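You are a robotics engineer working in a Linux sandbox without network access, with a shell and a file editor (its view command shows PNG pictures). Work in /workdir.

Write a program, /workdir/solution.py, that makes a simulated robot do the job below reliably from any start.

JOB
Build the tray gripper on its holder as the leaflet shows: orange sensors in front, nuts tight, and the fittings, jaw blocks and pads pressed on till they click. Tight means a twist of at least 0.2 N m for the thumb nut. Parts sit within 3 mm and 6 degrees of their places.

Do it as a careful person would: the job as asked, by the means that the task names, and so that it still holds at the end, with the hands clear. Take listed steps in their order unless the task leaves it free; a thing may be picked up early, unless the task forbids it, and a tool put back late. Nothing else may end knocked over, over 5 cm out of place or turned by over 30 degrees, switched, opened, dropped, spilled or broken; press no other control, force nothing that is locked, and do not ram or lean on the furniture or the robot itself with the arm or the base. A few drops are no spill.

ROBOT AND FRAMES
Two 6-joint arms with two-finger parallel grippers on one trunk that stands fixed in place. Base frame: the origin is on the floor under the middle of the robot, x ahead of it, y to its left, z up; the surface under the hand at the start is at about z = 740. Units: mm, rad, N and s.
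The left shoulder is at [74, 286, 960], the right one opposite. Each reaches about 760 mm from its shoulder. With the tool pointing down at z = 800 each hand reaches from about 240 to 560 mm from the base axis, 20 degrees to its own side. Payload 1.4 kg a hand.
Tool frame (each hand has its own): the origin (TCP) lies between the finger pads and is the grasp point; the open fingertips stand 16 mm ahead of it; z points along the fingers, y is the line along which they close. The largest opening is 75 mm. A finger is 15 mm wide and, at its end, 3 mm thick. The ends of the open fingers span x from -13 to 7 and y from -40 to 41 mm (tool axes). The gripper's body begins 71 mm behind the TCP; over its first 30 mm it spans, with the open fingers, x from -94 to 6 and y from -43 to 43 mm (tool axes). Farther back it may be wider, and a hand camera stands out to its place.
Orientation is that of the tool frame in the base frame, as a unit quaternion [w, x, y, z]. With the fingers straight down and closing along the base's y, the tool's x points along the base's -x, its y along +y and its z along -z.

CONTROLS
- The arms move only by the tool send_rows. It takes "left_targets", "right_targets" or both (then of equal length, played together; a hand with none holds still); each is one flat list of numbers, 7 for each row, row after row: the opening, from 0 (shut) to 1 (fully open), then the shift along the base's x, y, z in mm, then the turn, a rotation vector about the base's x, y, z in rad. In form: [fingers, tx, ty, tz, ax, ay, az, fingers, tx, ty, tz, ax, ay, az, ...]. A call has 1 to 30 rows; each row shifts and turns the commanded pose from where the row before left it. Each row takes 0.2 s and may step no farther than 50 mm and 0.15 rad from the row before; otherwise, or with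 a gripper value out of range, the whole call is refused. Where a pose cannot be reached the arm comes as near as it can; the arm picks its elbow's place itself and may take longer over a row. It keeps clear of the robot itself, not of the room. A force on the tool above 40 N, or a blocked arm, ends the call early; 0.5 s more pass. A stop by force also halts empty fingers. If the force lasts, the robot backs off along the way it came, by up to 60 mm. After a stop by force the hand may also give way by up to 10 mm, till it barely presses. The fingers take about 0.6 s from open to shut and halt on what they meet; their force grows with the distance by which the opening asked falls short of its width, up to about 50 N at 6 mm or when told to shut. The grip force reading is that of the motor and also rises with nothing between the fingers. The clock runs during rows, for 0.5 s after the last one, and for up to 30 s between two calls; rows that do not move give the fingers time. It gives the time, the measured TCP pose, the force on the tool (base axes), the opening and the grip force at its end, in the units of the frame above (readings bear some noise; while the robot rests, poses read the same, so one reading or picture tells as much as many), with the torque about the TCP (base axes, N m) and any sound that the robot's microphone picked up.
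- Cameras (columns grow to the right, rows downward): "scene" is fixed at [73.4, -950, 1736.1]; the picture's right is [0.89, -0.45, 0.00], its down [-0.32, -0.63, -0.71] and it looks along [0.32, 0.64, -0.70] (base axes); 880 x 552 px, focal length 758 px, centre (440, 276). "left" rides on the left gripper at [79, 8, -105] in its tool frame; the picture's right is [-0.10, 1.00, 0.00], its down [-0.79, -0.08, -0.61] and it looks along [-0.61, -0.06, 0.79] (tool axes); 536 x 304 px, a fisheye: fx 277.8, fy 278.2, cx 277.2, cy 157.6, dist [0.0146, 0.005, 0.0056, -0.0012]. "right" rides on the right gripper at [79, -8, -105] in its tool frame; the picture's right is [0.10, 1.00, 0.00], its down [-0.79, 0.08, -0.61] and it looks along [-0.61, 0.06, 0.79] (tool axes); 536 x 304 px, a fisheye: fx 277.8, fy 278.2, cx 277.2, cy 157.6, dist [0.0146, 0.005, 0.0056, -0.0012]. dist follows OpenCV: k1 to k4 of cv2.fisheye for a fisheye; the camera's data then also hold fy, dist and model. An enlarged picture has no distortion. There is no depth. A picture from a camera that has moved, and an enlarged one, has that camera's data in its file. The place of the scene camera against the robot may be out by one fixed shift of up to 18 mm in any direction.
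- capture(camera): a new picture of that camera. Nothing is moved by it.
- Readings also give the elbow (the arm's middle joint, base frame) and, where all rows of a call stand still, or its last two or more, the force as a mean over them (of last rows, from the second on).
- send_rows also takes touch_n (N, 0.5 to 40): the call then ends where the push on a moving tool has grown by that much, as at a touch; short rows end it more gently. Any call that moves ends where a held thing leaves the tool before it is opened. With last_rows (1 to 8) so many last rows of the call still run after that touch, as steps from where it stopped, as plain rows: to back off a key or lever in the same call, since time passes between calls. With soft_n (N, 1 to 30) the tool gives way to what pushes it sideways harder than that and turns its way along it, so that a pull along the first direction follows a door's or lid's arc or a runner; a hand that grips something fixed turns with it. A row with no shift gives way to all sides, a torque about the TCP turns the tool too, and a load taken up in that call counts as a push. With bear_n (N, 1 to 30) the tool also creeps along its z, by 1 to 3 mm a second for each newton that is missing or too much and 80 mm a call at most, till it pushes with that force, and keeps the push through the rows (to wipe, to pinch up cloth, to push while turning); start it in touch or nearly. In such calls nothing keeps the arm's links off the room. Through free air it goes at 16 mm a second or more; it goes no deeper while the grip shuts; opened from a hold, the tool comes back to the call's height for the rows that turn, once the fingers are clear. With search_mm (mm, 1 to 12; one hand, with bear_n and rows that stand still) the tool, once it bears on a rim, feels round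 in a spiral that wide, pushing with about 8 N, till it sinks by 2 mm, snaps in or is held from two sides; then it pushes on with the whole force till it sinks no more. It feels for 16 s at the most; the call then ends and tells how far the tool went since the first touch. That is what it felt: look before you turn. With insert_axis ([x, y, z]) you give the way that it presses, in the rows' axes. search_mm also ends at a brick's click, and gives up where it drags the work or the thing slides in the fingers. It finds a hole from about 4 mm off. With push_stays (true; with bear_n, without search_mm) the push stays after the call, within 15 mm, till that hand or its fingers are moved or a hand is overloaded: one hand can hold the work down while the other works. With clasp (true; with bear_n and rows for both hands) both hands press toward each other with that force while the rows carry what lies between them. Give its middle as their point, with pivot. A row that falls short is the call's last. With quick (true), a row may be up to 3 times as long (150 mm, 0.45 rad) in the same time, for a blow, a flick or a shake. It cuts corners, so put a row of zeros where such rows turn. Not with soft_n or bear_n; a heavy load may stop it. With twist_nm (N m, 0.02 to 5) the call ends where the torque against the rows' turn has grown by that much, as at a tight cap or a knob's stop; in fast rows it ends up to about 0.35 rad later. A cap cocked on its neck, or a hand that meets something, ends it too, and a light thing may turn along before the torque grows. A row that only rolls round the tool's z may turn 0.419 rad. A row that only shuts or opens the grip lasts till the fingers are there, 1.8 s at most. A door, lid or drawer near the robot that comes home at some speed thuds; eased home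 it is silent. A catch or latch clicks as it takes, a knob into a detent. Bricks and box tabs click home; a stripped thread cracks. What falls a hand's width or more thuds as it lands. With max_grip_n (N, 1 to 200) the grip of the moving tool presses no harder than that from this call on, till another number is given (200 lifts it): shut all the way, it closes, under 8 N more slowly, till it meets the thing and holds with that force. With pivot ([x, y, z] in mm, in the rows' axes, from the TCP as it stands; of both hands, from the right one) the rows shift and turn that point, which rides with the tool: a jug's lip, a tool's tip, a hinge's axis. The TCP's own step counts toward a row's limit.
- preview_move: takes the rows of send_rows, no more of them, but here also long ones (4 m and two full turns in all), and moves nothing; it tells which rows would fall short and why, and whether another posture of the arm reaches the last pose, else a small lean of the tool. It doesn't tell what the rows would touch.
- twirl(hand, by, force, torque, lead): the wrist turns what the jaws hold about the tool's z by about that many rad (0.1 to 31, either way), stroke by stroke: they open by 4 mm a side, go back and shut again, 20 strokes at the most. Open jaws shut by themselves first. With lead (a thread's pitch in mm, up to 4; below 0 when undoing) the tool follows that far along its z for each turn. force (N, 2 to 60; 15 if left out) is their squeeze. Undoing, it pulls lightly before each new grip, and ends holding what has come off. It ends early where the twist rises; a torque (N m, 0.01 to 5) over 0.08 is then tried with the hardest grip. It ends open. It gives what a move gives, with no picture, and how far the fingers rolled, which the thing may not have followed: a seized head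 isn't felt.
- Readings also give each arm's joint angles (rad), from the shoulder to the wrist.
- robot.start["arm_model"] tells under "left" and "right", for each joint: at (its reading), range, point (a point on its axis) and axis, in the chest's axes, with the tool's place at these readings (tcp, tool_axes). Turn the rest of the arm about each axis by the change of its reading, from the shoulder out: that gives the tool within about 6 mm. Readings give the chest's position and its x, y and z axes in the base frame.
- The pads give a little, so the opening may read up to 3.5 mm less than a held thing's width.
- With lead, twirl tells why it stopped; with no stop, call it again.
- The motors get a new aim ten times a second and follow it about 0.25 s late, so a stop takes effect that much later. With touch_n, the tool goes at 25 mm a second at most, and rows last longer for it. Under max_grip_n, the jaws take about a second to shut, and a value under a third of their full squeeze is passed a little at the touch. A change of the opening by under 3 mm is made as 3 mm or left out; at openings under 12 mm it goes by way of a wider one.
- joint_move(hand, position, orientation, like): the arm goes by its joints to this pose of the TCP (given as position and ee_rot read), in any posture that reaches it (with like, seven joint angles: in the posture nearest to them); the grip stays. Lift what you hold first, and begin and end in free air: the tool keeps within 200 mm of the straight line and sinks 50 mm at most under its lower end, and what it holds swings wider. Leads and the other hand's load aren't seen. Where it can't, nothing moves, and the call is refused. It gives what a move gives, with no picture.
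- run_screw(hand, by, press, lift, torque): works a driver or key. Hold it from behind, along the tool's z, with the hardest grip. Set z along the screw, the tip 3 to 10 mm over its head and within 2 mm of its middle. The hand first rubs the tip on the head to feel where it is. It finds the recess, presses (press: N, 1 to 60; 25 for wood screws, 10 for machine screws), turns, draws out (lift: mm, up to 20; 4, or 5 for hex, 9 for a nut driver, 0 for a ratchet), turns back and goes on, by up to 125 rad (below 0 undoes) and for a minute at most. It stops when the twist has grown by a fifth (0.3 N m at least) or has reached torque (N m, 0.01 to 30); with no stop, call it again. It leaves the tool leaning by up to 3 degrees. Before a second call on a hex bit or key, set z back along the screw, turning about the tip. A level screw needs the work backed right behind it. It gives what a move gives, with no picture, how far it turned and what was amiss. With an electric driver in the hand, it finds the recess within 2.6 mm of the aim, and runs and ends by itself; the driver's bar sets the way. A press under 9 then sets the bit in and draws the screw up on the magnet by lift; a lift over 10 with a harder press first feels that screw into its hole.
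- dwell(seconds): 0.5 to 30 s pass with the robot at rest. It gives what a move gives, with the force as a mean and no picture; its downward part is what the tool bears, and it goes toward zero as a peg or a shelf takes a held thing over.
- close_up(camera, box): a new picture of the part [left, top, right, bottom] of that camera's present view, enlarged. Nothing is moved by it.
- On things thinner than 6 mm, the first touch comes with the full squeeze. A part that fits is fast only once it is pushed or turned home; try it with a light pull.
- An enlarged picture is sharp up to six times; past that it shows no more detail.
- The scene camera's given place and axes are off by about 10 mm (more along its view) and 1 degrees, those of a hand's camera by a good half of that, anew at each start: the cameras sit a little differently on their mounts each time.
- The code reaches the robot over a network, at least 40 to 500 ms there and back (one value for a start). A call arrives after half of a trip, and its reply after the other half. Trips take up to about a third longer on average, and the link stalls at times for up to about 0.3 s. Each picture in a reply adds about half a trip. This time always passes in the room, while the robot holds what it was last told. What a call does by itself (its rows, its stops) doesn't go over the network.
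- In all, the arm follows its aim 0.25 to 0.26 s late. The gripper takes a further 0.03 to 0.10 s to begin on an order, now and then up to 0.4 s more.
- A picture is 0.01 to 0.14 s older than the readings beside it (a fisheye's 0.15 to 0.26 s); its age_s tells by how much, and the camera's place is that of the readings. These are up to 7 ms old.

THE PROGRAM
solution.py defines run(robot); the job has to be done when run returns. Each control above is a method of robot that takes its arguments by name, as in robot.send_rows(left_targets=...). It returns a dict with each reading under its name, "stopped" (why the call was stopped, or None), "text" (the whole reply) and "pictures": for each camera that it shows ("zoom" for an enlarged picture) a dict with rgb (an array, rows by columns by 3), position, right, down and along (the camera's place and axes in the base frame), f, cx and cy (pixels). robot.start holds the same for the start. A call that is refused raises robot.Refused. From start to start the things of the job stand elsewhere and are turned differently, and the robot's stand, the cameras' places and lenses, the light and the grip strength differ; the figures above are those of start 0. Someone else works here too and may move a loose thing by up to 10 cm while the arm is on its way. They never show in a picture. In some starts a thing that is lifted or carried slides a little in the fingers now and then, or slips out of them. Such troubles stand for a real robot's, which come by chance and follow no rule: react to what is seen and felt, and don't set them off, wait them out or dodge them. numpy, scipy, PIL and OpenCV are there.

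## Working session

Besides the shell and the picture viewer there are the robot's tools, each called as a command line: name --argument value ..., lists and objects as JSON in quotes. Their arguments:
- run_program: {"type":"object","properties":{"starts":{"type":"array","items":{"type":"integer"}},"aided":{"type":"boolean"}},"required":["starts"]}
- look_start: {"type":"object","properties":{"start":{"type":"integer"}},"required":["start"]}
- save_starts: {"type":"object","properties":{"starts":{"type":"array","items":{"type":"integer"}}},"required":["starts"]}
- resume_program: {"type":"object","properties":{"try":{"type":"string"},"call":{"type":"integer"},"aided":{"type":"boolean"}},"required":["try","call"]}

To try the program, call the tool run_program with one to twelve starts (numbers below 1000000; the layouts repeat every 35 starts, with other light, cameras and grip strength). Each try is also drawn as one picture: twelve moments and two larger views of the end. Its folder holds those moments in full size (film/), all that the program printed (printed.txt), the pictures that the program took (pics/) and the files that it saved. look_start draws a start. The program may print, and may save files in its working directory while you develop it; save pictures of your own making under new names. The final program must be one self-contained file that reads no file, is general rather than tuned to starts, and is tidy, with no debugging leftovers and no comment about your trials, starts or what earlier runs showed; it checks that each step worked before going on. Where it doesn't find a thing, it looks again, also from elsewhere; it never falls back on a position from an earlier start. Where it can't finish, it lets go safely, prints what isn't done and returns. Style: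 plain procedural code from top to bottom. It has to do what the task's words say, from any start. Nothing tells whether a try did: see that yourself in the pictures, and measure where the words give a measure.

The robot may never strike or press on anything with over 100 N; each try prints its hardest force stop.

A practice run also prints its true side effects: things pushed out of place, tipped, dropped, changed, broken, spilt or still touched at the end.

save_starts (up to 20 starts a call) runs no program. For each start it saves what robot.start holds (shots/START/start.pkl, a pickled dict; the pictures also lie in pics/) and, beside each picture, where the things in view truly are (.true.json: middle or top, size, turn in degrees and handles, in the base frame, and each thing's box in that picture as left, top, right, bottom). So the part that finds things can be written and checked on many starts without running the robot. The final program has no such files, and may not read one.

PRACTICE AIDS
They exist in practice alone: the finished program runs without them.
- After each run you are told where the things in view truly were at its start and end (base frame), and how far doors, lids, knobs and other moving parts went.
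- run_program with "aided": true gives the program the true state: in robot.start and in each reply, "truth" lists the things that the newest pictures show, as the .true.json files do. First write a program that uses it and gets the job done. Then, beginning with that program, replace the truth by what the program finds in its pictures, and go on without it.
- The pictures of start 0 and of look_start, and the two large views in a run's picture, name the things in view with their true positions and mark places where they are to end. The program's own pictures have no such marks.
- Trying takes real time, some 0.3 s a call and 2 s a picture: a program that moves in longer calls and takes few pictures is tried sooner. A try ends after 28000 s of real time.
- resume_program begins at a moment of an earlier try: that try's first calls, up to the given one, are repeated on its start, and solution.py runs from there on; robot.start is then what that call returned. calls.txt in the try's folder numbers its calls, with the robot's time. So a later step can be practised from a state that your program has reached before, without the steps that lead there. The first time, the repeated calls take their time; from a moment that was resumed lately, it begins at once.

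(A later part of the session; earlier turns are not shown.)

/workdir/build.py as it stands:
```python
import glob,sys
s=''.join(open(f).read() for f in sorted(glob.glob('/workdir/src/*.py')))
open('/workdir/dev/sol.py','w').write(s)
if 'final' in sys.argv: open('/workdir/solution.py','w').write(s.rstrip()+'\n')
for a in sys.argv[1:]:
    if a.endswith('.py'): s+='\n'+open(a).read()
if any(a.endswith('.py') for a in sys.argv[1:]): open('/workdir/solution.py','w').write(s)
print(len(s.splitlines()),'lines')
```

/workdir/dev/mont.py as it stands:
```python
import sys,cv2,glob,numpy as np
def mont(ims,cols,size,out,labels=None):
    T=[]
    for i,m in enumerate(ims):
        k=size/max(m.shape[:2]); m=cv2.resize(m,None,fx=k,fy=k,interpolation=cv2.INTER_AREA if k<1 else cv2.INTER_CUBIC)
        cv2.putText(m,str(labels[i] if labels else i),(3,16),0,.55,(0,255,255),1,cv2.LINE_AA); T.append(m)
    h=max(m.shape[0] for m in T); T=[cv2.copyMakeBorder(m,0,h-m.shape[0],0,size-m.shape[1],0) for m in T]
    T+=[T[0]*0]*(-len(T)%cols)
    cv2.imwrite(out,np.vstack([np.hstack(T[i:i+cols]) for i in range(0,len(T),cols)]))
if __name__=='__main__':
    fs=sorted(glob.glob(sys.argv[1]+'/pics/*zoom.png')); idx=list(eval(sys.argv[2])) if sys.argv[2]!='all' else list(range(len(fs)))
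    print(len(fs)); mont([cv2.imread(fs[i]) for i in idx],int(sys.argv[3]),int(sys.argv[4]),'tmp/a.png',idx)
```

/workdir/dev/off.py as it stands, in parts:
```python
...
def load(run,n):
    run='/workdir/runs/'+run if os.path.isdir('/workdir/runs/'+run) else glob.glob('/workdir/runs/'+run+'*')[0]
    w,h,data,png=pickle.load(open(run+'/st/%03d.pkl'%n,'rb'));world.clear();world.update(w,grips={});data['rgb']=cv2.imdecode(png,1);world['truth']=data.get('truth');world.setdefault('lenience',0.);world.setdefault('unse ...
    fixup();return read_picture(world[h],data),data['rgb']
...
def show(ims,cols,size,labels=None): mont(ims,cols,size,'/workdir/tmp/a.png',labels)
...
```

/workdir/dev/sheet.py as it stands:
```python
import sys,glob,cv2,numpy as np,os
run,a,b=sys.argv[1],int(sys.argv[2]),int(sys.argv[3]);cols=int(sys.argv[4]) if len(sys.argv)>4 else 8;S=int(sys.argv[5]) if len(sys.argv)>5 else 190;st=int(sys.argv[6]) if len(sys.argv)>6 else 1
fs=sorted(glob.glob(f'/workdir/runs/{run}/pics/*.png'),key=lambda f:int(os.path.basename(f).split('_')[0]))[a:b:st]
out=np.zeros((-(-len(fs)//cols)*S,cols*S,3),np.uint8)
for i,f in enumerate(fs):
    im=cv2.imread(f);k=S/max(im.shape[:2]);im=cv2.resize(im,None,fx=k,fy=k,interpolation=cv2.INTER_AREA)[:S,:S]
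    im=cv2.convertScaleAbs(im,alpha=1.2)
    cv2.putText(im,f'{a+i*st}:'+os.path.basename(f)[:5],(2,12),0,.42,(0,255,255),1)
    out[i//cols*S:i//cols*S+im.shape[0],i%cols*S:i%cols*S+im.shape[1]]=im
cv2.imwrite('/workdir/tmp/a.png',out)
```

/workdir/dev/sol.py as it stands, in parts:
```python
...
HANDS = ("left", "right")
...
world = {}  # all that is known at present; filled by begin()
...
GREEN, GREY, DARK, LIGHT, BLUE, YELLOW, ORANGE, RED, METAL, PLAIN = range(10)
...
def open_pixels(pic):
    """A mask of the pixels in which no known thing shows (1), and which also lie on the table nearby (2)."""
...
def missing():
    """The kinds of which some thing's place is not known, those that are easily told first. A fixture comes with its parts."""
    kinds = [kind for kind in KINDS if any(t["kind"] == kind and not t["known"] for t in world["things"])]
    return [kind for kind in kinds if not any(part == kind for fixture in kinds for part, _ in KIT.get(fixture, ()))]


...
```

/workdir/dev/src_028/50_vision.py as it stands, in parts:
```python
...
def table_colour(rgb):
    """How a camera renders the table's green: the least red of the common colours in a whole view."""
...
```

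View /workdir/tmp/a.png

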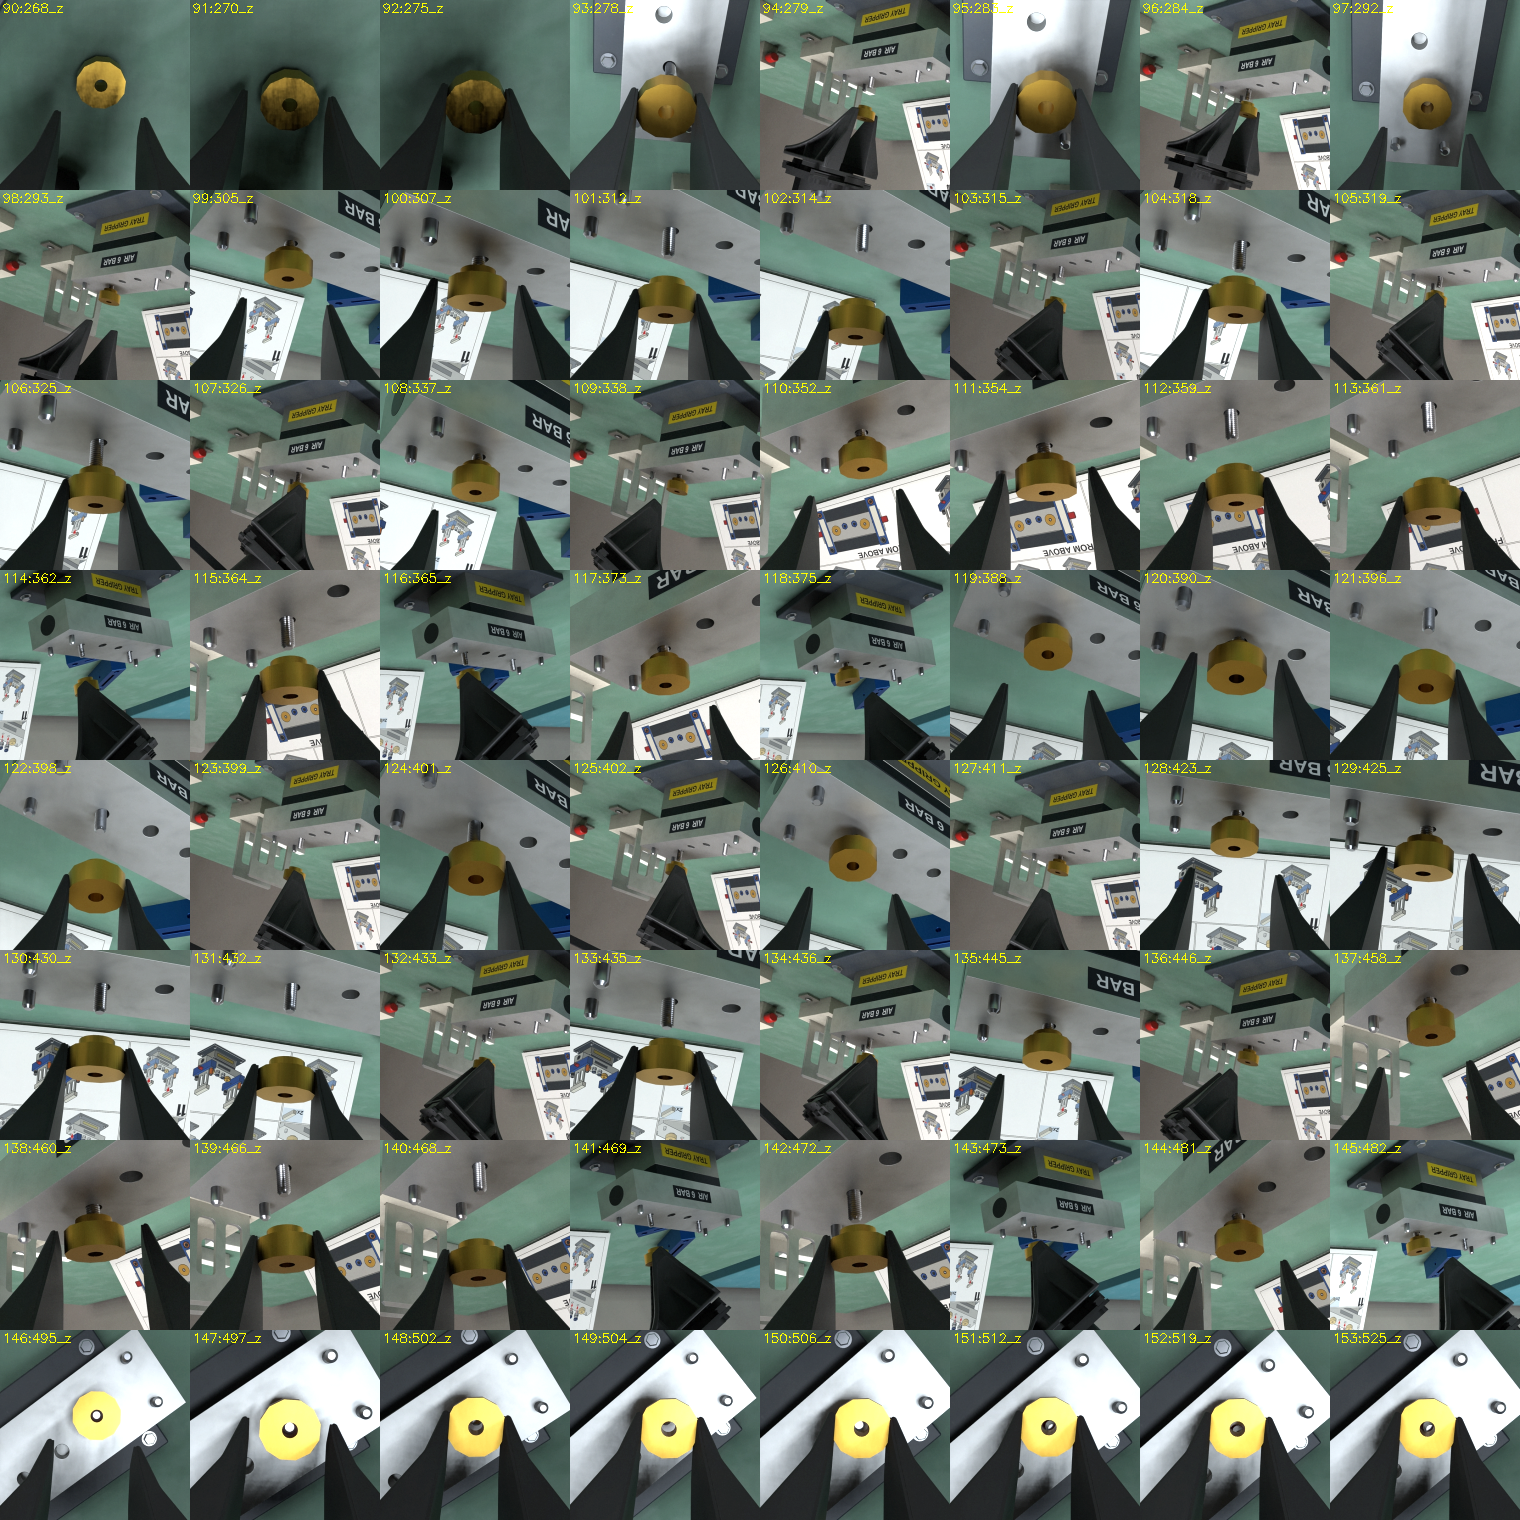

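```bash
cd /workdir; awk '$4!="send_rows"{n++} n+2>=97 && n+2<=101' runs/029_start27/calls.txt | tr '\n' ';'; python3 dev/sheet.py 029_start31 20 330 12 128 3
```

```text
254 436.2 s close_up;255 436.9 s close_up;256 443.8 s send_rows;257 445.2 s send_rows;258 446.7 s send_rows;259 447.8 s send_rows;260 449.3 s send_rows;261 450.4 s send_rows;262 452.0 s send_rows;263 453.0 s send_rows;264 456.6 s send_rows;265 457.9 s send_rows;266 458.4 s close_up;267 460.4 s send_rows;268 460.9 s close_up;269 462.2 s send_rows;270 463.3 s send_rows;271 464.4 s send_rows;272 465.7 s send_rows;273 466.2 s close_up;274 468.0 s send_rows;
```

View /workdir/tmp/a.png

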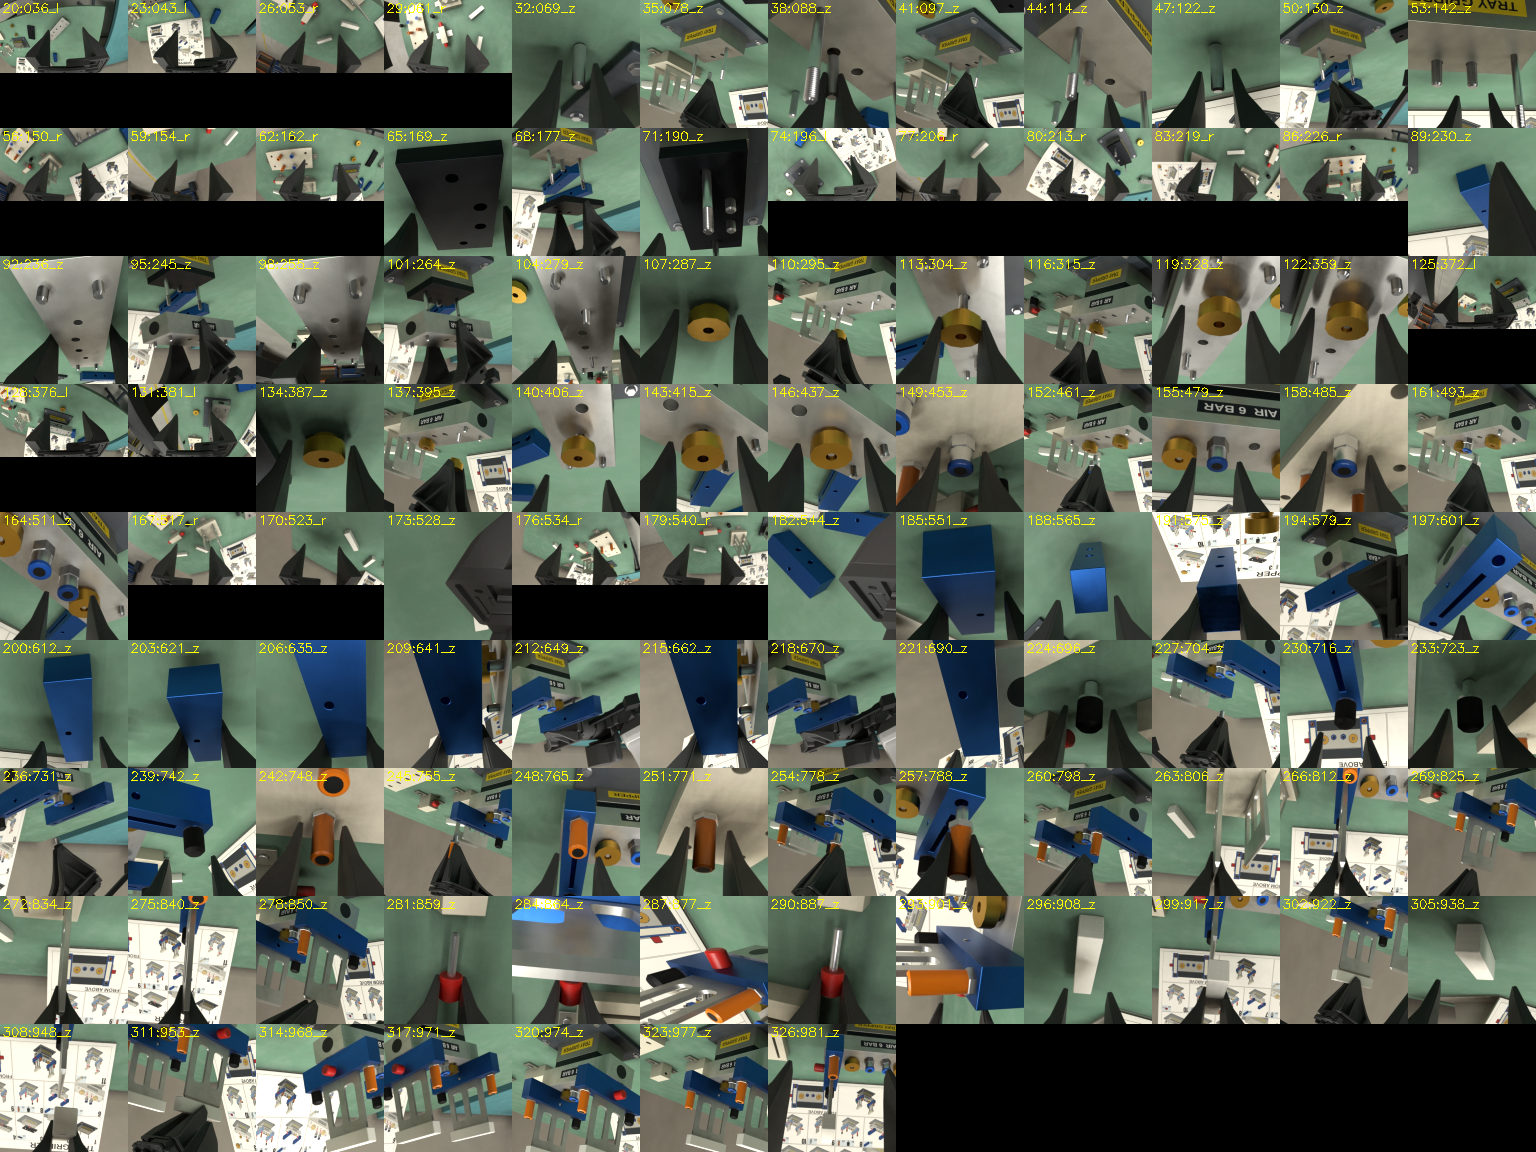

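```bash
cd /workdir; echo "D['pics']=112" > dev/e4.py; touch dev/KEEP; python3 build.py dev/hook.py dev/e4.py; tail -3 solution.py | cut -c1-100
```

```text
2869 lines
    flush();report();print('real %.0f s, clock %.0f, calls %d, pics %d'%(time.time()-D['t0'],D['cloc

D['pics']=112
```

run_program --starts '[27,31]' --aided true

```text
start 27: the program ran to its end; ended at 492 s after 290 calls; force stops 0; side effects: none; picture: runs/030_start27/film.png
truly, at the start (base frame, mm): adapter plate middle [531.0, 342.0, 745.0], turned 139.0 degrees; gripper head middle [428.0, 158.0, 760.0], turned -51.0 degrees; dowel pin middle [454.0, 15.0, 755.0], turned -150.0 degrees; finger plate middle [590.0, -193.0, 799.0], turned -90.0 degrees; lock pin middle [535.0, -324.0, 764.0], turned 90.0 degrees; tray sensor middle [401.0, -304.0, 768.0], turned -90.0 degrees; rubber buffer middle [576.0, -164.0, 757.0], turned -112.0 degrees; dowel pin middle [505.0, -127.0, 755.0], turned -53.0 degrees; finger plate middle [590.0, -237.0, 799.0], turned -90.0 degrees; lock pin middle [535.0, -376.0, 764.0], turned 90.0 degrees; tray sensor middle [449.0, -304.0, 768.0], turned -90.0 degrees; rubber buffer middle [444.0, -465.0, 756.0], turned 138.0 degrees; thumb nut middle [413.0, -15.0, 747.0], turned -98.0 degrees; air fitting middle [401.0, -256.0, 763.0], turned -90.0 degrees; jaw block middle [637.0, 152.0, 756.0], turned -122.0 degrees; finger pad middle [668.0, -284.0, 749.0], turned -87.0 degrees
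truly, at the end (base frame, mm): adapter plate middle [530.0, 0.0, 785.0], turned -90.0 degrees; gripper head middle [530.0, 1.0, 810.0], turned -90.0 degrees; finger plate middle [590.0, -193.0, 799.0], turned -90.0 degrees; lock pin middle [535.0, -324.0, 764.0], turned 90.0 degrees; tray sensor middle [401.0, -304.0, 768.0], turned -90.0 degrees; rubber buffer middle [594.0, -163.0, 748.0], turned -73.0 degrees; finger plate middle [590.0, -237.0, 799.0], turned -90.0 degrees; lock pin middle [535.0, -376.0, 764.0], turned 90.0 degrees; tray sensor middle [449.0, -304.0, 768.0], turned -90.0 degrees; rubber buffer middle [444.0, -465.0, 756.0], turned 138.0 degrees; thumb nut middle [530.0, -42.0, 835.0], turned -105.0 degrees; air fitting middle [401.0, -256.0, 763.0], turned -90.0 degrees; jaw block middle [637.0, 152.0, 756.0], turned -122.0 degrees; finger pad middle [668.0, -284.0, 749.0], turned -87.0 degrees; thumb nut middle [362.0, -61.0, 747.0], turned -88.0 degrees; air fitting middle [449.0, -256.0, 763.0], turned -90.0 degrees
 line 2438, in find_on_seat
    if not (look_at_seat(arm, thing, step, 3, edges) or clicked(step)):
            ~~~~~~~~~~~~^^^^^^^^^^^^^^^^^^^^^^^^^^^^
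  File "solution.py", line 2834, in w
    try: r=f(*a,**k)
           ~^^^^^^^^
  File "solution.py", line 2426, in look_at_seat
    pic = look_at(viewer, corners_of(thing), [thing], 45 if viewer["parked"] or i else 70)
  File "solution.py", line 1989, in look_at
    pic = snap(arm, project(arm["lens"], apply(inverse(pose(arm["camera"])), points)), least)
  File "solution.py", line 1982, in snap
    reply = robot.close_up(camera=hand, box=np.r_[centre - half, centre + half].tolist())
  File "solution.py", line 2789, in f
    if time.time()-D['t0']>D.get('cap',5400) or D['n']>D.get('pics',420): raise KeyError('dev cap')
                                                                          ^^^^^^^^^^^^^^^^^^^^^^^^^
KeyError: 'dev cap'

missing []
real 792 s, clock 491, calls 290, pics 113

start 31: the program ran to its end; ended at 805 s after 290 calls; force stops 0; side effects: none; picture: runs/030_start31/film.png
truly, at the start (base frame, mm): adapter plate middle [394.0, 162.0, 745.0], turned -18.0 degrees; gripper head middle [387.0, 348.0, 760.0], turned -46.0 degrees; dowel pin middle [446.0, -105.0, 755.0], turned -130.0 degrees; finger plate middle [540.0, -193.0, 799.0], turned -90.0 degrees; lock pin middle [485.0, -324.0, 764.0], turned 90.0 degrees; tray sensor middle [351.0, -304.0, 768.0], turned -90.0 degrees; rubber buffer middle [293.0, -250.0, 757.0], turned 171.0 degrees; dowel pin middle [603.0, 47.0, 755.0], turned -45.0 degrees; finger plate middle [540.0, -236.0, 799.0], turned -90.0 degrees; lock pin middle [485.0, -376.0, 764.0], turned 90.0 degrees; tray sensor middle [399.0, -304.0, 768.0], turned -90.0 degrees; rubber buffer middle [462.0, -269.0, 756.0], turned 90.0 degrees; thumb nut middle [392.0, 11.0, 747.0], turned -113.0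 degrees; air fitting middle [351.0, -256.0, 763.0], turned -90.0 degrees; jaw block middle [602.0, 158.0, 752.0], turned 111.0 degrees; finger pad middle [631.0, -298.0, 749.0], turned -65.0 degrees
truly, at the end (base frame, mm): adapter plate middle [480.0, 0.0, 785.0], turned -90.0 degrees; gripper head middle [480.0, 1.0, 810.0], turned -90.0 degrees; dowel pin middle [495.0, -13.0, 783.0], turned -101.0 degrees; finger plate middle [540.0, -193.0, 799.0], turned -90.0 degrees; lock pin middle [485.0, -324.0, 764.0], turned 90.0 degrees; tray sensor middle [351.0, -304.0, 768.0], turned -90.0 degrees; rubber buffer middle [293.0, -250.0, 757.0], turned 171.0 degrees; dowel pin middle [495.0, 13.0, 783.0], turned -1.0 degrees; finger plate middle [540.0, -236.0, 799.0], turned -90.0 degrees; lock pin middle [485.0, -376.0, 764.0], turned 90.0 degrees; tray sensor middle [399.0, -304.0, 768.0], turned -90.0 degrees; rubber buffer middle [462.0, -269.0, 756.0], turned 90.0 degrees; thumb nut middle [392.0, 11.0, 747.0], turned -113.0 degrees; air fitting middle [351.0, -256.0, 763.0], turned -90.0 degrees; jaw block middle [602.0, 158.0, 752.0], turned 111.0 degrees; finger pad middle [631.0, -298.0, 749.0], turned -65.0 degrees
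eg(step, thing, leg)
  File "solution.py", line 2637, in take_a_leg
    if not take(thing, leg):
           ~~~~^^^^^^^^^^^^
  File "solution.py", line 2834, in w
    try: r=f(*a,**k)
           ~^^^^^^^^
  File "solution.py", line 2165, in take
    if glide(arm, tool @ shift(-2 * Z), 10)["stopped"] or not still_there(look_past_fingers(arm, thing), thing):
       ~~~~~^^^^^^^^^^^^^^^^^^^^^^^^^^^^^^^
  File "solution.py", line 1865, in glide
    return send(arm, between(start, end, count), **options)
  File "solution.py", line 1844, in send
    reply = world["robot"].send_rows(**{hand + "_targets": sum(rows[i:i + 30], [])}, **options)
  File "solution.py", line 2789, in f
    if time.time()-D['t0']>D.get('cap',5400) or D['n']>D.get('pics',420): raise KeyError('dev cap')
                                                                          ^^^^^^^^^^^^^^^^^^^^^^^^^
KeyError: 'dev cap'

missing []
real 1194 s, clock 803, calls 290, pics 113
```

```bash
cd /workdir; n=$(grep -n "> tighten" runs/030_start27/log.txt | head -1 | cut -d: -f1); sed -n "$n,$((n+26))p" runs/030_start27/log.txt | cut -c1-420; python3 dev/sm.py 030_start27/ | sed 's/ sk0,0//g; s/GO_AND_SEE/G/g; s/ !check_load(c[0-9]*)//g' | cut -c1-400;  python3 dev/sm.py 030_start31/ | sed 's/ sk0,0//g; s/GO_AND_SEE/G/g; s/ !check_load(c[0-9]*)//g' | cut -c1-400; grep -n "travel\|settle\|PIC\|TEXT" runs/030_start31/log.txt | sed -n 1,75p | cut -c1-170
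```

```text
== 030_start27
survey 89.8 p 26 
dowel c37 p26: [r t27s0>t27s0] <thud> STOP(c49 row 10: the held thing left the tool [reset] {'heard': 'thud) <T : thud> FORGET(dowel c49) !travel(c49) !bring(c49) !install(c49) G - - - - G - - - - G FOUND [r t27s0>t27s0 LAY] [l t-27s0>t63s0] L4.97 p3.18 L1.5 p1.67 @[-0. -0.1 0.4] y-0.0 t0.4  236s
dowel c113 p55: [r t27s0>t27s0] L12.4 L12.2 L10.8 L7.25 p0.51 @[0.1 0. 0.4] y-0.0 t0.5  106s
adapter c157 p70: [l t9s0>t9s0 LAY] [l t36s0>t36s0] L51.2 p-1.2 @[0.2 0.3 0.1] y-0.0 t0.1  105s
head c217 p89: [l t36s0>t36s0] STOP(c228 row 6: the held thing left the tool [reset]) FORGET(head c228) !travel(c228) !bring(c228) !install(c228) G FOUND [l t36s0>t36s0] L38.7 p-2.0 @[-0.3 0.3 0.2] y-0.2 t0.1  118s
nut c257 p103: [r t18s0>t18s0] L13.3 L8.68 p6.43 !!if time.time()-D['t0']>D.get('cap',5400) or D['n']>D.get('pics',420): raise KeyError('dev cap') !!KeyError: 'dev cap' missing [] 792.2s
== 030_start31
survey 243.7 p 30  G G G G
dowel c47 p30: [r t18s0>t18s0] L4.99 p0.33 @[-0. 0.1 0.5] y0.0 t0.3  79s
dowel c73 p39: [l t36s0>t36s0] L3.84 p0.76 @[0.1 0. 0.5] y-0.0 t0.9  67s
adapter c100 p48: [l t27s0>t27s0] L54.2 L54.7 L54.4 L48.9 p0.19 @[0.4 -0.2 0. ] y-0.0 t0.1  114s
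head c142 p61: G G G G G G G G FOUND G G G G G G G G G G G FOUND FOUND [l t27s0>t27s0] L38.0 p6.02 L4.11 p4.36 @[-0.2 0.2 0.2] y0.1 t0.4  467s
nut c222 p97: [r t18s0>t18s0] L6.32 p6.19 @[0. 0. 6.1] y67.6 t0.1  211s
nut c286 p112: [l t18s0>t18s0] !!if time.time()-D['t0']>D.get('cap',5400) or D['n']>D.get('pics',420): raise KeyError('dev cap') !!KeyError: 'dev cap' missing [] 1193.8s
1:   0.1 c0  PIC 1 l fish
2:   0.3 c0  PIC 2 r fish
4:   0.8 c0   > travel right [ 270. -170.  990.] yaw180.0 tilt180.0 75
5:   0.8 c0    > travel left None
7:   3.4 c1    < travel True 
9:   5.6 c2   < travel True 
10:   7.8 c3   PIC 3 r fish
11:   8.1 c3   > settle pic block pic
12:   8.2 c3   < settle None [ 472.7 -353.1  740. ] yaw179.4 tilt0.0 mid [ 472.7 -353.1  757. ] n117 e0.84 c0.81 sc1.71
13:   8.5 c3   > settle pic stand pic
14:   8.5 c3   < settle None [ 541.3 -213.5  740. ] yaw-1.4 tilt0.0 mid [ 541.3 -213.5  752. ] n301 e0.61 c0.96 sc1.67
15:  11.5 c4   PIC 4 r zoom f719
19:  11.8 c4   > settle pic rack pic
20:  11.8 c4   < settle None [ 376.7 -278.4  740. ] yaw-0.8 tilt0.0 mid [ 376.7 -278.4  749. ] n466 e0.73 c0.91 sc0.54
21:  12.0 c4   > settle pic buffer pic
22:  12.0 c4   < settle None [ 294.7 -247.6  740. ] yaw139.7 tilt0.0 mid [ 294.7 -247.6  756.5] n67 e0.94 c1.00 sc0.50
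23:  14.6 c5   PIC 5 r zoom f1178
24:  14.8 c5   > settle pic nut pic
25:  14.8 c5   < settle None [317.1  18.5 740. ] yaw172.6 tilt0.1 mid [317.1  18.4 747.5] n94 e0.86 c1.00 sc0.35
26:  15.0 c5   > settle pic nut pic
27:  15.0 c5   < settle None [398.2  13.5 740. ] yaw110.5 tilt0.0 mid [398.2  13.5 747.5] n83 e0.83 c1.00 sc0.38
28:  17.5 c6   PIC 6 r zoom f1605
29:  18.1 c6   > settle pic dowel pic
30:  18.1 c6   < settle None [ 451.5 -104.4  740. ] yaw-104.0 tilt0.0 mid [ 451.5 -104.4  755.3] n63 e0.87 c1.00 sc0.27
31:  18.2 c6   > travel right [ 270. -420.  990.] yaw180.0 tilt180.0 75
33:  21.1 c7   < travel True 
34:  23.1 c8   PIC 7 r fish
37:  23.3 c8   > travel right [ 400. -420.  975.] yaw180.0 tilt168.0 75
39:  24.9 c9   < travel True 
40:  27.0 c10   PIC 8 r fish
47:  27.3 c10   > settle pic holder pic
48:  27.3 c10   < settle None [480.8   1.  740. ] yaw-0.4 tilt0.0 mid [480.8   1.  787.5] n227 e0.74 c0.78 sc1.90
49:  30.1 c11   PIC 9 r zoom f1605
50:  30.4 c11   > settle pic pad pic
51:  30.4 c11   < settle None [ 609.  -427.2  740. ] yaw67.1 tilt0.1 mid [ 609.  -427.2  749.3] n90 e0.80 c1.00 sc0.27
52:  32.7 c12   PIC 10 r zoom f1556
53:  35.2 c13   PIC 11 r zoom f1229
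59:  35.5 c13   > settle pic buffer pic
60:  35.5 c13   < settle None [ 464.6 -268.   740. ] yaw-74.8 tilt0.0 mid [ 464.6 -268.   756.5] n73 e0.86 c1.00 sc0.31
61:  35.6 c13   > travel right [ 400. -170.  975.] yaw180.0 tilt168.0 75
63:  38.3 c14   < travel True 
64:  40.3 c15   PIC 12 r fish
72:  40.6 c15   > settle pic leaflet pic
73:  40.6 c15   < settle None [690.6  -5.5 740. ] yaw2.8 tilt0.0 mid [820.5   0.8 871. ] n82 e1.00 c0.94 sc1.90
74:  42.9 c16   PIC 13 r zoom f673
77:  43.0 c16   > settle pic adapter pic
78:  43.0 c16   < settle None [396.3 163.4 740. ] yaw72.2 tilt0.2 mid [396.3 163.4 745. ] n133 e0.83 c0.83 sc0.69
79:  45.2 c17   PIC 14 r zoom f1402
82:  45.5 c17   > travel right [ 500. -170.  955.] yaw180.0 tilt152.0 75
84:  48.1 c18   < travel True 
85:  50.4 c19   PIC 15 r fish
90:  52.9 c20   PIC 16 r zoom f1215
92:  55.7 c21   PIC 17 r zoom f1000
93:  56.0 c21   > settle pic dowel pic
94:  56.0 c21   < settle None [605.7  48.4 740. ] yaw-162.1 tilt0.0 mid [605.7  48.4 755.3] n63 e0.83 c1.00 sc0.40
95:  56.0 c21   > travel right [ 500. -420.  955.] yaw180.0 tilt152.0 75
97:  58.8 c22   < travel True 
98:  61.0 c23   PIC 18 r fish
104:  63.8 c24   PIC 19 r zoom f1311
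105:  64.0 c24   > settle pic pad pic
106:  64.0 c24   < settle None [ 634.8 -298.3  740. ] yaw25.3 tilt0.2 mid [ 634.8 -298.3  749.3] n70 e0.86 c1.00 sc0.28
107:  64.2 c24   > travel left [270. 170. 990.] yaw180.0 tilt180.0 75
108:  64.2 c24    > travel right None
110:  66.5 c25    < travel True 
112:  69.3 c26   < travel True 
113:  71.1 c27   PIC 20 l fish
118:  71.3 c27   > travel left [270. 420. 990.] yaw180.0 tilt180.0 75
120:  73.4 c28   < travel True 
121:  75.7 c29   PIC 21 l fish
124:  75.9 c29   > travel left [400. 420. 975.] yaw180.0 tilt168.0 75
126:  77.5 c30   < travel True 
127:  79.4 c31   PIC 22 l fish
131:  79.6 c31   > travel left [400. 170. 975.] yaw180.0 tilt168.0 75
133:  82.1 c32   < travel True 
134:  84.2 c33   PIC 23 l fishsed: -e expression #1, char 1: unknown command: ','
```

```bash
cd /workdir; sed -n '113,170p' runs/030_start31/log.txt | cut -c1-150 | grep -v travel; python3 dev/ov.py 030_start31 "[20,21,22,23,24,25]" 3 520; grep -n "def table_colour" -A16 src/50_vision.py;  grep -n "def read_picture" -A32 src/50_vision.py; grep -n "def blobs" -A22 src/50_vision.py; grep -n "def recognise" -A36 src/50_vision.py; grep -n "def open_pixels" -A22 src/50_vision.py
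```

```text
  71.1 c27   PIC 20 l fish
  71.2 c27      fit rack  n224 e0.86 c0.89 s6.9 r15 [ 17.   16.5 -11.2] 6.4deg
  71.2 c27      fit holder  n205 e0.80 c1.00 s1.4 r3 [-0.5 -1.2 -3.8] 0.7deg
  71.2 c27      fit stand  n52 e0.71 c1.00 s0.4 r1 [-0.  -0.4 -0.7] 0.1deg
  71.2 c27      fit adapter  n149 e0.91 c1.00 s1.3 r1 [ 2.  -0.9 -3.5] 0.3deg
  73.4 c28    send_ l n9 o75 [  0.4 241.8  -3.3]  -> t52.9 [270.2, 412.7, 986.5] F [-0.6, -0.4, -0.8] T [-0.01, -0.01, -0.02] gap 75.0 0.0  
  75.7 c29   PIC 21 l fish
  75.7 c29      fit holder  n325 e0.86 c0.93 s1.3 r4 [ 4.1  0.9 -2.7] 0.4deg
  75.8 c29      fit adapter  n149 e0.91 c0.97 s3.5 r1 [ 1.8 -3.  -1.9] 0.5deg
  77.5 c30    send_ l n6 o75 [129.8   0.8 -17.3]  -> t56.2 [399.3, 412.7, 969.1] F [-0.9, -0.2, 0.4] T [-0.01, 0.0, 0.0] gap 75.0 0.0  
  79.4 c31   PIC 22 l fish
  79.5 c31      fit holder  n331 e0.83 c0.96 s0.7 r2 [1.2 0.3 0.9] 0.4deg
  79.5 c31      fit holder wobble n331 e0.83 c0.96 s0.2 r5 [1.1 0.6 1.1] 0.4deg
  79.5 c31      fit adapter  n135 e0.87 c0.91 s0.7 r1 [ 0.8 -1.  -1.7] 0.3deg
  82.1 c32    send_ l n9 o75 [  -0.5 -242.7   -0.4]  -> t60.0 [400.1, 169.3, 968.7] F [-0.2, 0.0, 1.1] T [-0.01, 0.0, 0.01] gap 75.0 0.0  
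  84.2 c33   PIC 23 l fish
  84.3 c33      fit holder  n340 e0.83 c1.00 s1.9 r2 [0.5 2.1 0.6] 0.4deg
  84.3 c33      fit holder wobble n341 e0.82 c0.99 s0.8 r6 [0.4 2.2 0.7] 0.5deg
  84.3 c33      fit rack  n105 e0.92 c0.97 s0.7 r1 [ 0.5 -0.   1.1] 0.3deg
  84.3 c33      fit stand  n88 e0.83 c0.98 s0.5 r1 [ 0.2 -0.2 -0.5] 0.3deg
  84.4 c33      fit plate  n160 e0.71 c1.00 s1.9 r1 [-0.4 -0.1  1.2] 0.2deg
  84.4 c33      fit plate  n110 e0.64 c1.00 s0.5 r1 [0.1 0.2 0.4] 0.2deg
  86.7 c34    send_ l n6 o75 [ 99.9   1.9 -23. ]  -> t63.5 [499.3, 171.6, 946.1] F [0.1, -0.1, 0.3] T [-0.01, 0.01, 0.02] gap 75.0 0.0  
  89.3 c35   PIC 24 l fish
  89.3 c35      fit holder  n117 e0.80 c0.94 s1.2 r2 [ 0.4 -1.8  0.5] 0.2deg
  89.3 c35      fit holder wobble n123 e0.80 c0.94 s0.4 r7 [ 0.6 -2.3  0.2] 0.4deg
  89.4 c35      fit stand  n60 e0.85 c0.82 s0.8 r1 [-0.4 -0.3 -0.6] 0.2deg
  89.4 c35      fit plate  n84 e0.75 c1.00 s0.7 r1 [-0.2 -0.2  0.4] 0.1deg
  92.4 c36    send_ l n9 o75 [  1.2 243.4   0.2]  -> t67.5 [500.2, 415.2, 946.1] F [0.6, 0.8, 0.0] T [-0.01, 0.03, 0.01] gap 75.0 0.1  
  94.8 c37   PIC 25 l fish
  97.3 c38   PIC 26 l zoom f655
  97.4 c38   > go_and_see arr list
 101.6 c39     send_ l n16 o75 [-148.9 -503.7 -116.9]  -> t73.9 [350.9, -89.1, 830.7] F [-0.2, -0.8, -0.4] T [-0.02, 0.02, 0.01] gap 75.0 0.1  
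 101.6 c39   < go_and_see left 
 103.9 c40   PIC 27 l fish
 104.0 c40      fit rack  n138 e0.98 c0.89 s1.2 r3 [-0.5  0.   1.7] 0.4deg
 104.0 c40      fit holder  n128 e0.88 c1.00 s0.8 r1 [-0.1 -0.4  0.5] 0.3deg
 104.1 c40      fit block  n80 e0.96 c0.87 s1.1 r1 [ 0.3  0.2 -0.7] 0.1deg
 104.1 c40      fit stand  n76 e0.84 c0.97 s2.3 r0 [-0.  -0.4 -0.9] 0.2deg
 104.1 c40      fit adapter  n45 e0.91 c0.95 s1.8 r1 [-0.8  0.5  0.8] 0.1deg
 122.6 c40   > go_and_see arr list
 142.8 c41     send_ l n25 o75 [  -3.7 -106.1   30.4]  -> t99.9 [348.1, -196.1, 861.0] F [-0.1, 1.7, -1.0] T [0.0, -0.01, -0.02] gap 75.0 0.1  
 142.8 c41   < go_and_see left 
 147.0 c42   PIC 28 l fish
40:def table_colour(rgb):
41-    """How a camera renders the table's green: the least red of the common colours in a whole view."""
42-    a, b, level = log_colours(rgb)
43-    counts, reds, blues = np.histogram2d(a[level > 3.4], b[level > 3.4], (40, 20), [(-.5, .3), (-.4, 0)])
44-    counts = cv2.GaussianBlur(counts, (0, 0), 1.5)
45-    i, j = np.argwhere((counts == cv2.dilate(counts, np.ones((5, 5)))) & (counts > .2 * counts.max()))[0]
46-    table = (np.abs(a - reds[i] - .01) < .09) & (np.abs(b - blues[j] - .01) < .09) & (level > 3.4)
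47-    return np.array([np.median(values[table]) for values in (a, b, level)])
48-
49-
50-def colour_maps(arm, rgb):
51-    """Which pixels have which colour, judged against the table's green."""
52-    a, b, level = log_colours(rgb)
53-    table = (np.abs(a - arm["green"][0]) < .09) & (np.abs(b - arm["green"][1]) < .09) & (level > 3.4)
54-    if table.mean() > .08:
55-        arm["green"][2] = np.median(level[table])
56-    a, b, level = a - arm["green"][0] - .24, b - arm["green"][1] - .14, level - arm["green"][2]
85:def read_picture(arm, data):
86-    """Prepares a picture of an arm's camera, and takes over the arm's reading from it."""
87-    arm["read"] = camera_frame(data) @ inverse(arm["camera"]["base"])
88-    rgb = np.asarray(data["rgb"], np.float32)
89-    smooth = cv2.GaussianBlur(16 * np.sqrt(rgb + 4), (0, 0), .8)
90-    edges, noise = edge_maps(smooth)
91-    return {**lens_of(data), **coarser(edges, colour_maps(arm, rgb)), "arm": arm, "smooth": smooth, "noise": noise,
92-            "hand": hand_shape(arm["gap"]), "other hand": hand_shape(other_arm(arm)["gap"])}
93-
94-
95-def inside(pic, pixels, border=3):
96-    return ((pixels > border) & (pixels < pic["size"] - 1 - border)).all(-1)
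97-
98-
99-def look_up(maps, level, pixels, channels):
100-    values = maps[level]
101-    column, row = (np.clip(pixels[..., i] / 2 ** level + .5, 0, values.shape[1 - i] - 1).astype(int) for i in (0, 1))
102-    return values[row, column, channels]
103-
104-
105-def unblocked(eye, points, blockers, shrink=.3):
106-    """What share of the way from the eye to each point is free."""
107-    share = np.ones(len(points))
108-    for body, T in blockers:
109-        start, way = apply(inverse(T), eye), (points - eye) @ T[:3, :3]
110-        t = np.clip(way @ (body["middle"] - start) / (way * way).sum(1), 0, share)
111-        near = np.flatnonzero(length(start + t[:, None] * way - body["middle"]) < body["radius"] - shrink)
112-        for planes in body["planes"] if len(near) else ():
113-            rate = way[near] @ planes[:, :3].T + 1e-9
114-            t = -(planes[:, :3] @ start + planes[:, 3] + shrink) / rate
115-            enter, leave = np.where(rate < 0, t, 0).max(1).clip(0), np.where(rate > 0, t, 1).min(1)
116-            share[near] = np.minimum(share[near], np.where(enter < leave, enter, 1))
117-    return share
400:def blobs(pic, mask):
401-    """The connected spots of a mask, largest first: their pixels and their area on the table."""
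402-    _, labels, stats, centres = cv2.connectedComponentsWithStats(mask.astype(np.uint8))
403-    scales = length(table_points(pic, centres, 15) - pose(pic["arm"]["camera"])[:3, 3]) / pic["f"][0]
404-    areas = stats[:, 4] * scales ** 2
405-    return [(np.argwhere(labels == i)[:, ::-1].astype(float), areas[i])
406-            for i in np.argsort(-areas) if i and stats[i, 4] >= 6 and areas[i] > 8]
407-
408-
409-def guess(pic, kind, rest, pixels, area, free):
410-    """Lays a thing on a spot in many ways, and gives the frame whose colours agree best, with their share."""
411-    body, random = FILLED.get(kind, SHAPES[kind]), world["random"]
412-    base = resting(kind, rest)
413-    patches = coloured(body, base[2, :3])
414-    points, normals, colours = apply(base, patches[:, :3]), patches[:, 3:6] @ base[:3, :3].T, patches[:, 6].astype(int)
415-    colours[(colours == GREY) & (kind != "holder")] = KINDS[kind]["colour"] if kind in ("head", "plate") else GREY
416-    seeds = points[(colours == KINDS[kind]["colour"]) & (normals[:, 2] > -.1)]
417-    count = int(np.clip(2 * area, 600, 2500))
418-    seeds = seeds[random.integers(len(seeds), size=count)]
419-    yaws = about(Z, random.uniform(-1, 1, count) * (.3 if kind == "leaflet" else np.pi))
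420-    targets = table_points(pic, pixels[random.integers(len(pixels), size=count)], seeds[:, 2] - TABLE)
421-    places = shift(targets) @ yaws @ shift(-seeds)
422-    keep = random.permutation(np.flatnonzero(normals[:, 2] > -.1))[:70]
523:def recognise(pic, kinds):
524-    """Looks in a picture for the things of these kinds whose place is not known. Gives the open pixels that are left."""
525-    free = open_pixels(pic)
526-    for kind in kinds:
527-        colour = pic["colours"][0][..., KINDS[kind]["colour"]] > 0
528-        tried = np.zeros(free.shape, bool)
529-        while thing := next((t for t in world["things"] if t["kind"] == kind and not t["known"]), None):
530-            low, high = SPOT_AREAS[kind]
531-            spot = next(((p, a) for p, a in blobs(pic, colour & ~tried & (free > 1)) if low < a < high), None)
532-            if spot is None:
533-                break
534-            fit = identify(pic, thing, *spot, free)
535-            if fit:
536-                settle(pic, thing, fit)
537-                turn_over(pic, thing)
538-                free = open_pixels(pic)
539-            else:
540-                tried[tuple(spot[0].astype(int).T[::-1])] = True
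541-    return free
542-
543-
389:def open_pixels(pic):
390-    """A mask of the pixels in which no known thing shows (1), and which also lie on the table nearby (2)."""
391-    points, eye = table_points(pic, pixel_grid(pic)), pose(pic["arm"]["camera"])[:3, 3]
392-    free = ~(hidden(eye, points, bodies(), -3.) | hidden(eye, points, hands_in(pic), -2.))
393-    free = cv2.erode(full_size(pic, free * (1 + (length(points - eye) < 600))), np.ones((3, 3))).astype(np.uint8)
394-    green, top = cv2.erode((pic["colours"][0][..., GREEN] > 0).astype(np.uint8), np.ones((5, 5))), np.ones_like(free)
395-    if green.any():
396-        cv2.fillConvexPoly(top, cv2.convexHull(cv2.findNonZero(green)), 2)
397-    return np.minimum(free, top)
398-
399-
400-def blobs(pic, mask):
401-    """The connected spots of a mask, largest first: their pixels and their area on the table."""
402-    _, labels, stats, centres = cv2.connectedComponentsWithStats(mask.astype(np.uint8))
403-    scales = length(table_points(pic, centres, 15) - pose(pic["arm"]["camera"])[:3, 3]) / pic["f"][0]
404-    areas = stats[:, 4] * scales ** 2
405-    return [(np.argwhere(labels == i)[:, ::-1].astype(float), areas[i])
406-            for i in np.argsort(-areas) if i and stats[i, 4] >= 6 and areas[i] > 8]
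407-
408-
409-def guess(pic, kind, rest, pixels, area, free):
410-    """Lays a thing on a spot in many ways, and gives the frame whose colours agree best, with their share."""
411-    body, random = FILLED.get(kind, SHAPES[kind]), world["random"]
```

View /workdir/tmp/a.png

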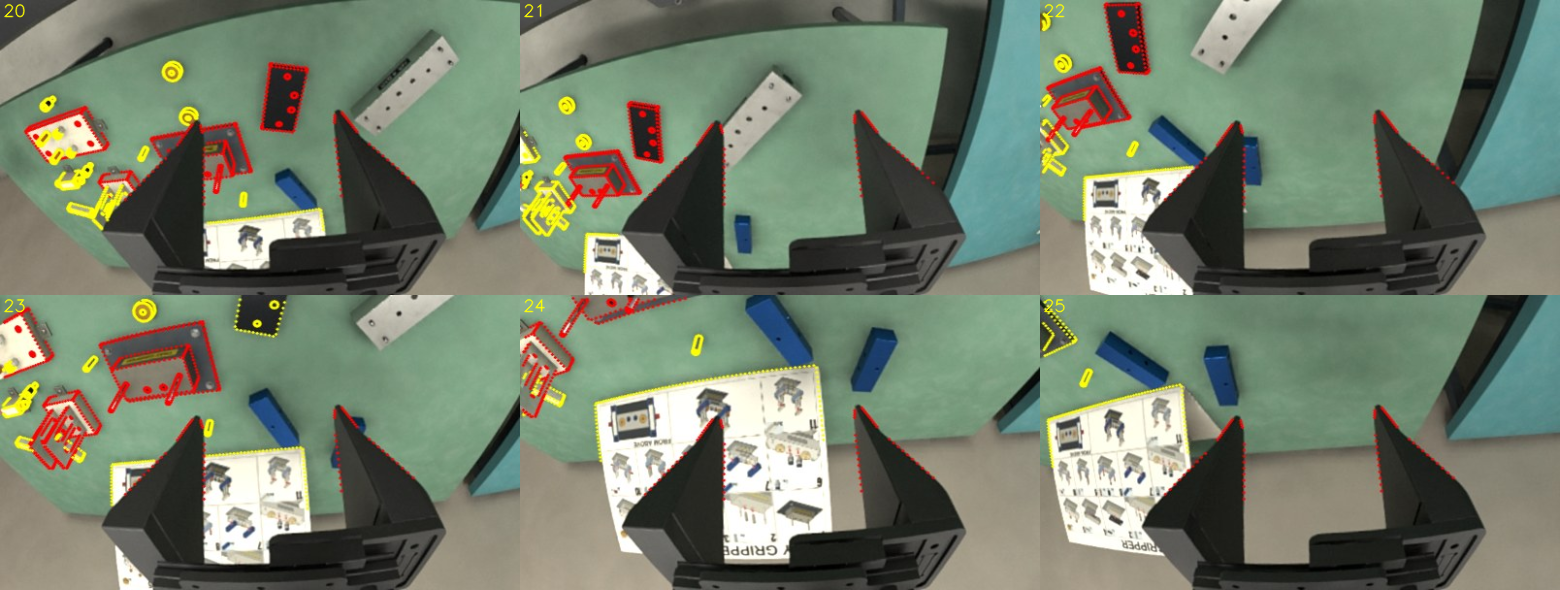

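```bash
cd /workdir; sed -n '30,39p;50,74p' src/50_vision.py; cd dev; cat > /tmp/g.py <<'E'
from off import *
from PIL import Image
import collections
rows=[]
for d in sorted(glob.glob('/workdir/runs/02[6-9]_*'))+sorted(glob.glob('/workdir/shots/*')):
    g=[table_colour(np.asarray(Image.open(f'{d}/pics/000_{h}.png').convert('RGB'))) for h in HANDS]
    rows.append((os.path.basename(d),np.r_[g[0],g[1]].round(2)))
A=np.array([r[1] for r in rows]);print(A.mean(0),A.std(0))
for n,r in rows:
    if (np.abs(r-A.mean(0))>2.2*A.std(0)).any() or n.endswith('31'): print(n,r)
E
PYTHONPATH=. python3 /tmp/g.py
```

```text
def camera_frame(data):
    return square_frame(np.array([data["right"], data["down"], data["along"]]).T, data["position"])


def log_colours(rgb):
    """The red and the blue of each pixel against its green, and its brightness, all as logarithms."""
    logs = np.log(cv2.GaussianBlur(np.asarray(rgb, np.float32), (0, 0), 1.) + 4)
    return logs[..., 0] - logs[..., 1], logs[..., 2] - logs[..., 1], logs.mean(2)


def colour_maps(arm, rgb):
    """Which pixels have which colour, judged against the table's green."""
    a, b, level = log_colours(rgb)
    table = (np.abs(a - arm["green"][0]) < .09) & (np.abs(b - arm["green"][1]) < .09) & (level > 3.4)
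    if table.mean() > .08:
        arm["green"][2] = np.median(level[table])
    a, b, level = a - arm["green"][0] - .24, b - arm["green"][1] - .14, level - arm["green"][2]
    dull = (np.abs(a) < .3) & (np.abs(b) < .33)
    grey = dull & (a > -.14)
    dark = dull & (level < -.55) & ((a > -.14) | (level < -1.))
    return np.stack([(np.abs(a + .24) < .1) & (np.abs(b + .14) < .14) & ~dark, grey, dark, grey & (level > -.5),
                     (b > .2) & (a < -.1) | (b > .35), (b < -.45) & (a < .45), (b < -.4) & (a > .33),
                     (a > .5) & (b > -.45)], axis=-1).astype(np.float32)


def edge_maps(smooth):
    """How surely an edge runs through each pixel, for eight directions."""
    gx, gy = (cv2.Sobel(smooth, cv2.CV_32F, *order) / 8 for order in ((1, 0), (0, 1)))
    xx, xy, yy = ((p * q).sum(2) for p, q in ((gx, gx), (gx, gy), (gy, gy)))
    noise = float(np.sqrt(np.median((xx + yy)[::4, ::4])))
    across = [np.sqrt(np.abs(xx * c * c + xy * (2 * c * s) + yy * s * s))
              for k in range(8) for c, s in [(float(np.cos(k * np.pi / 8)), float(np.sin(k * np.pi / 8)))]]
    sure = np.stack([np.maximum(across[k] - 1.5 * across[k - 4] - noise, 0) for k in range(8)], axis=-1)
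    return sure / (sure + 2), noise
Traceback (most recent call last):
  File "/tmp/g.py", line 1, in <module>
    from off import *
  File "/workdir/dev/off.py", line 4, in <module>
    import sol
  File "/workdir/dev/sol.py", line 10, in <module>
    import cv2
ModuleNotFoundError: No module named 'cv2'
```

```bash
cd /workdir/dev; cp /tmp/g.py g1.py; python3 g1.py; cat > g2.py <<'E'
from off import *
pic,rgb=load('030_start31',24);print(world['left']['green'],world['right']['green'],missing())
g=pic['colours'][0][...,GREEN];free=open_pixels(pic)
s=cv2.imread('/workdir/runs/030_start31/pics/000_left.png')
show([s,np.dstack([g*255]*3).astype(np.uint8),np.dstack([free*120]*3).astype(np.uint8)],3,520)
E
python3 g2.py
```

```text
[-0.25 -0.17  4.64 -0.24 -0.18  4.59] [0.05 0.04 0.13 0.04 0.04 0.12]
026_start8 [-0.27 -0.13  4.39 -0.28 -0.13  4.29]
027_start38 [-0.37 -0.11  4.69 -0.26 -0.17  4.53]
027_start54 [-0.22 -0.17  4.98 -0.19 -0.2   4.84]
028_start42 [-0.35 -0.13  4.59 -0.35 -0.13  4.57]
028_start47 [-0.28 -0.16  4.8  -0.33 -0.12  4.82]
029_start31 [-0.42 -0.02  4.73 -0.22 -0.19  4.67]
11 [-0.33 -0.12  4.74 -0.36 -0.09  4.61]
4 [-0.2  -0.21  4.28 -0.21 -0.19  4.61]
8 [-0.27 -0.13  4.39 -0.28 -0.13  4.29]
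[-0.42 -0.02  4.69] [-0.22 -0.19  4.66] ['head', 'jaw']
```

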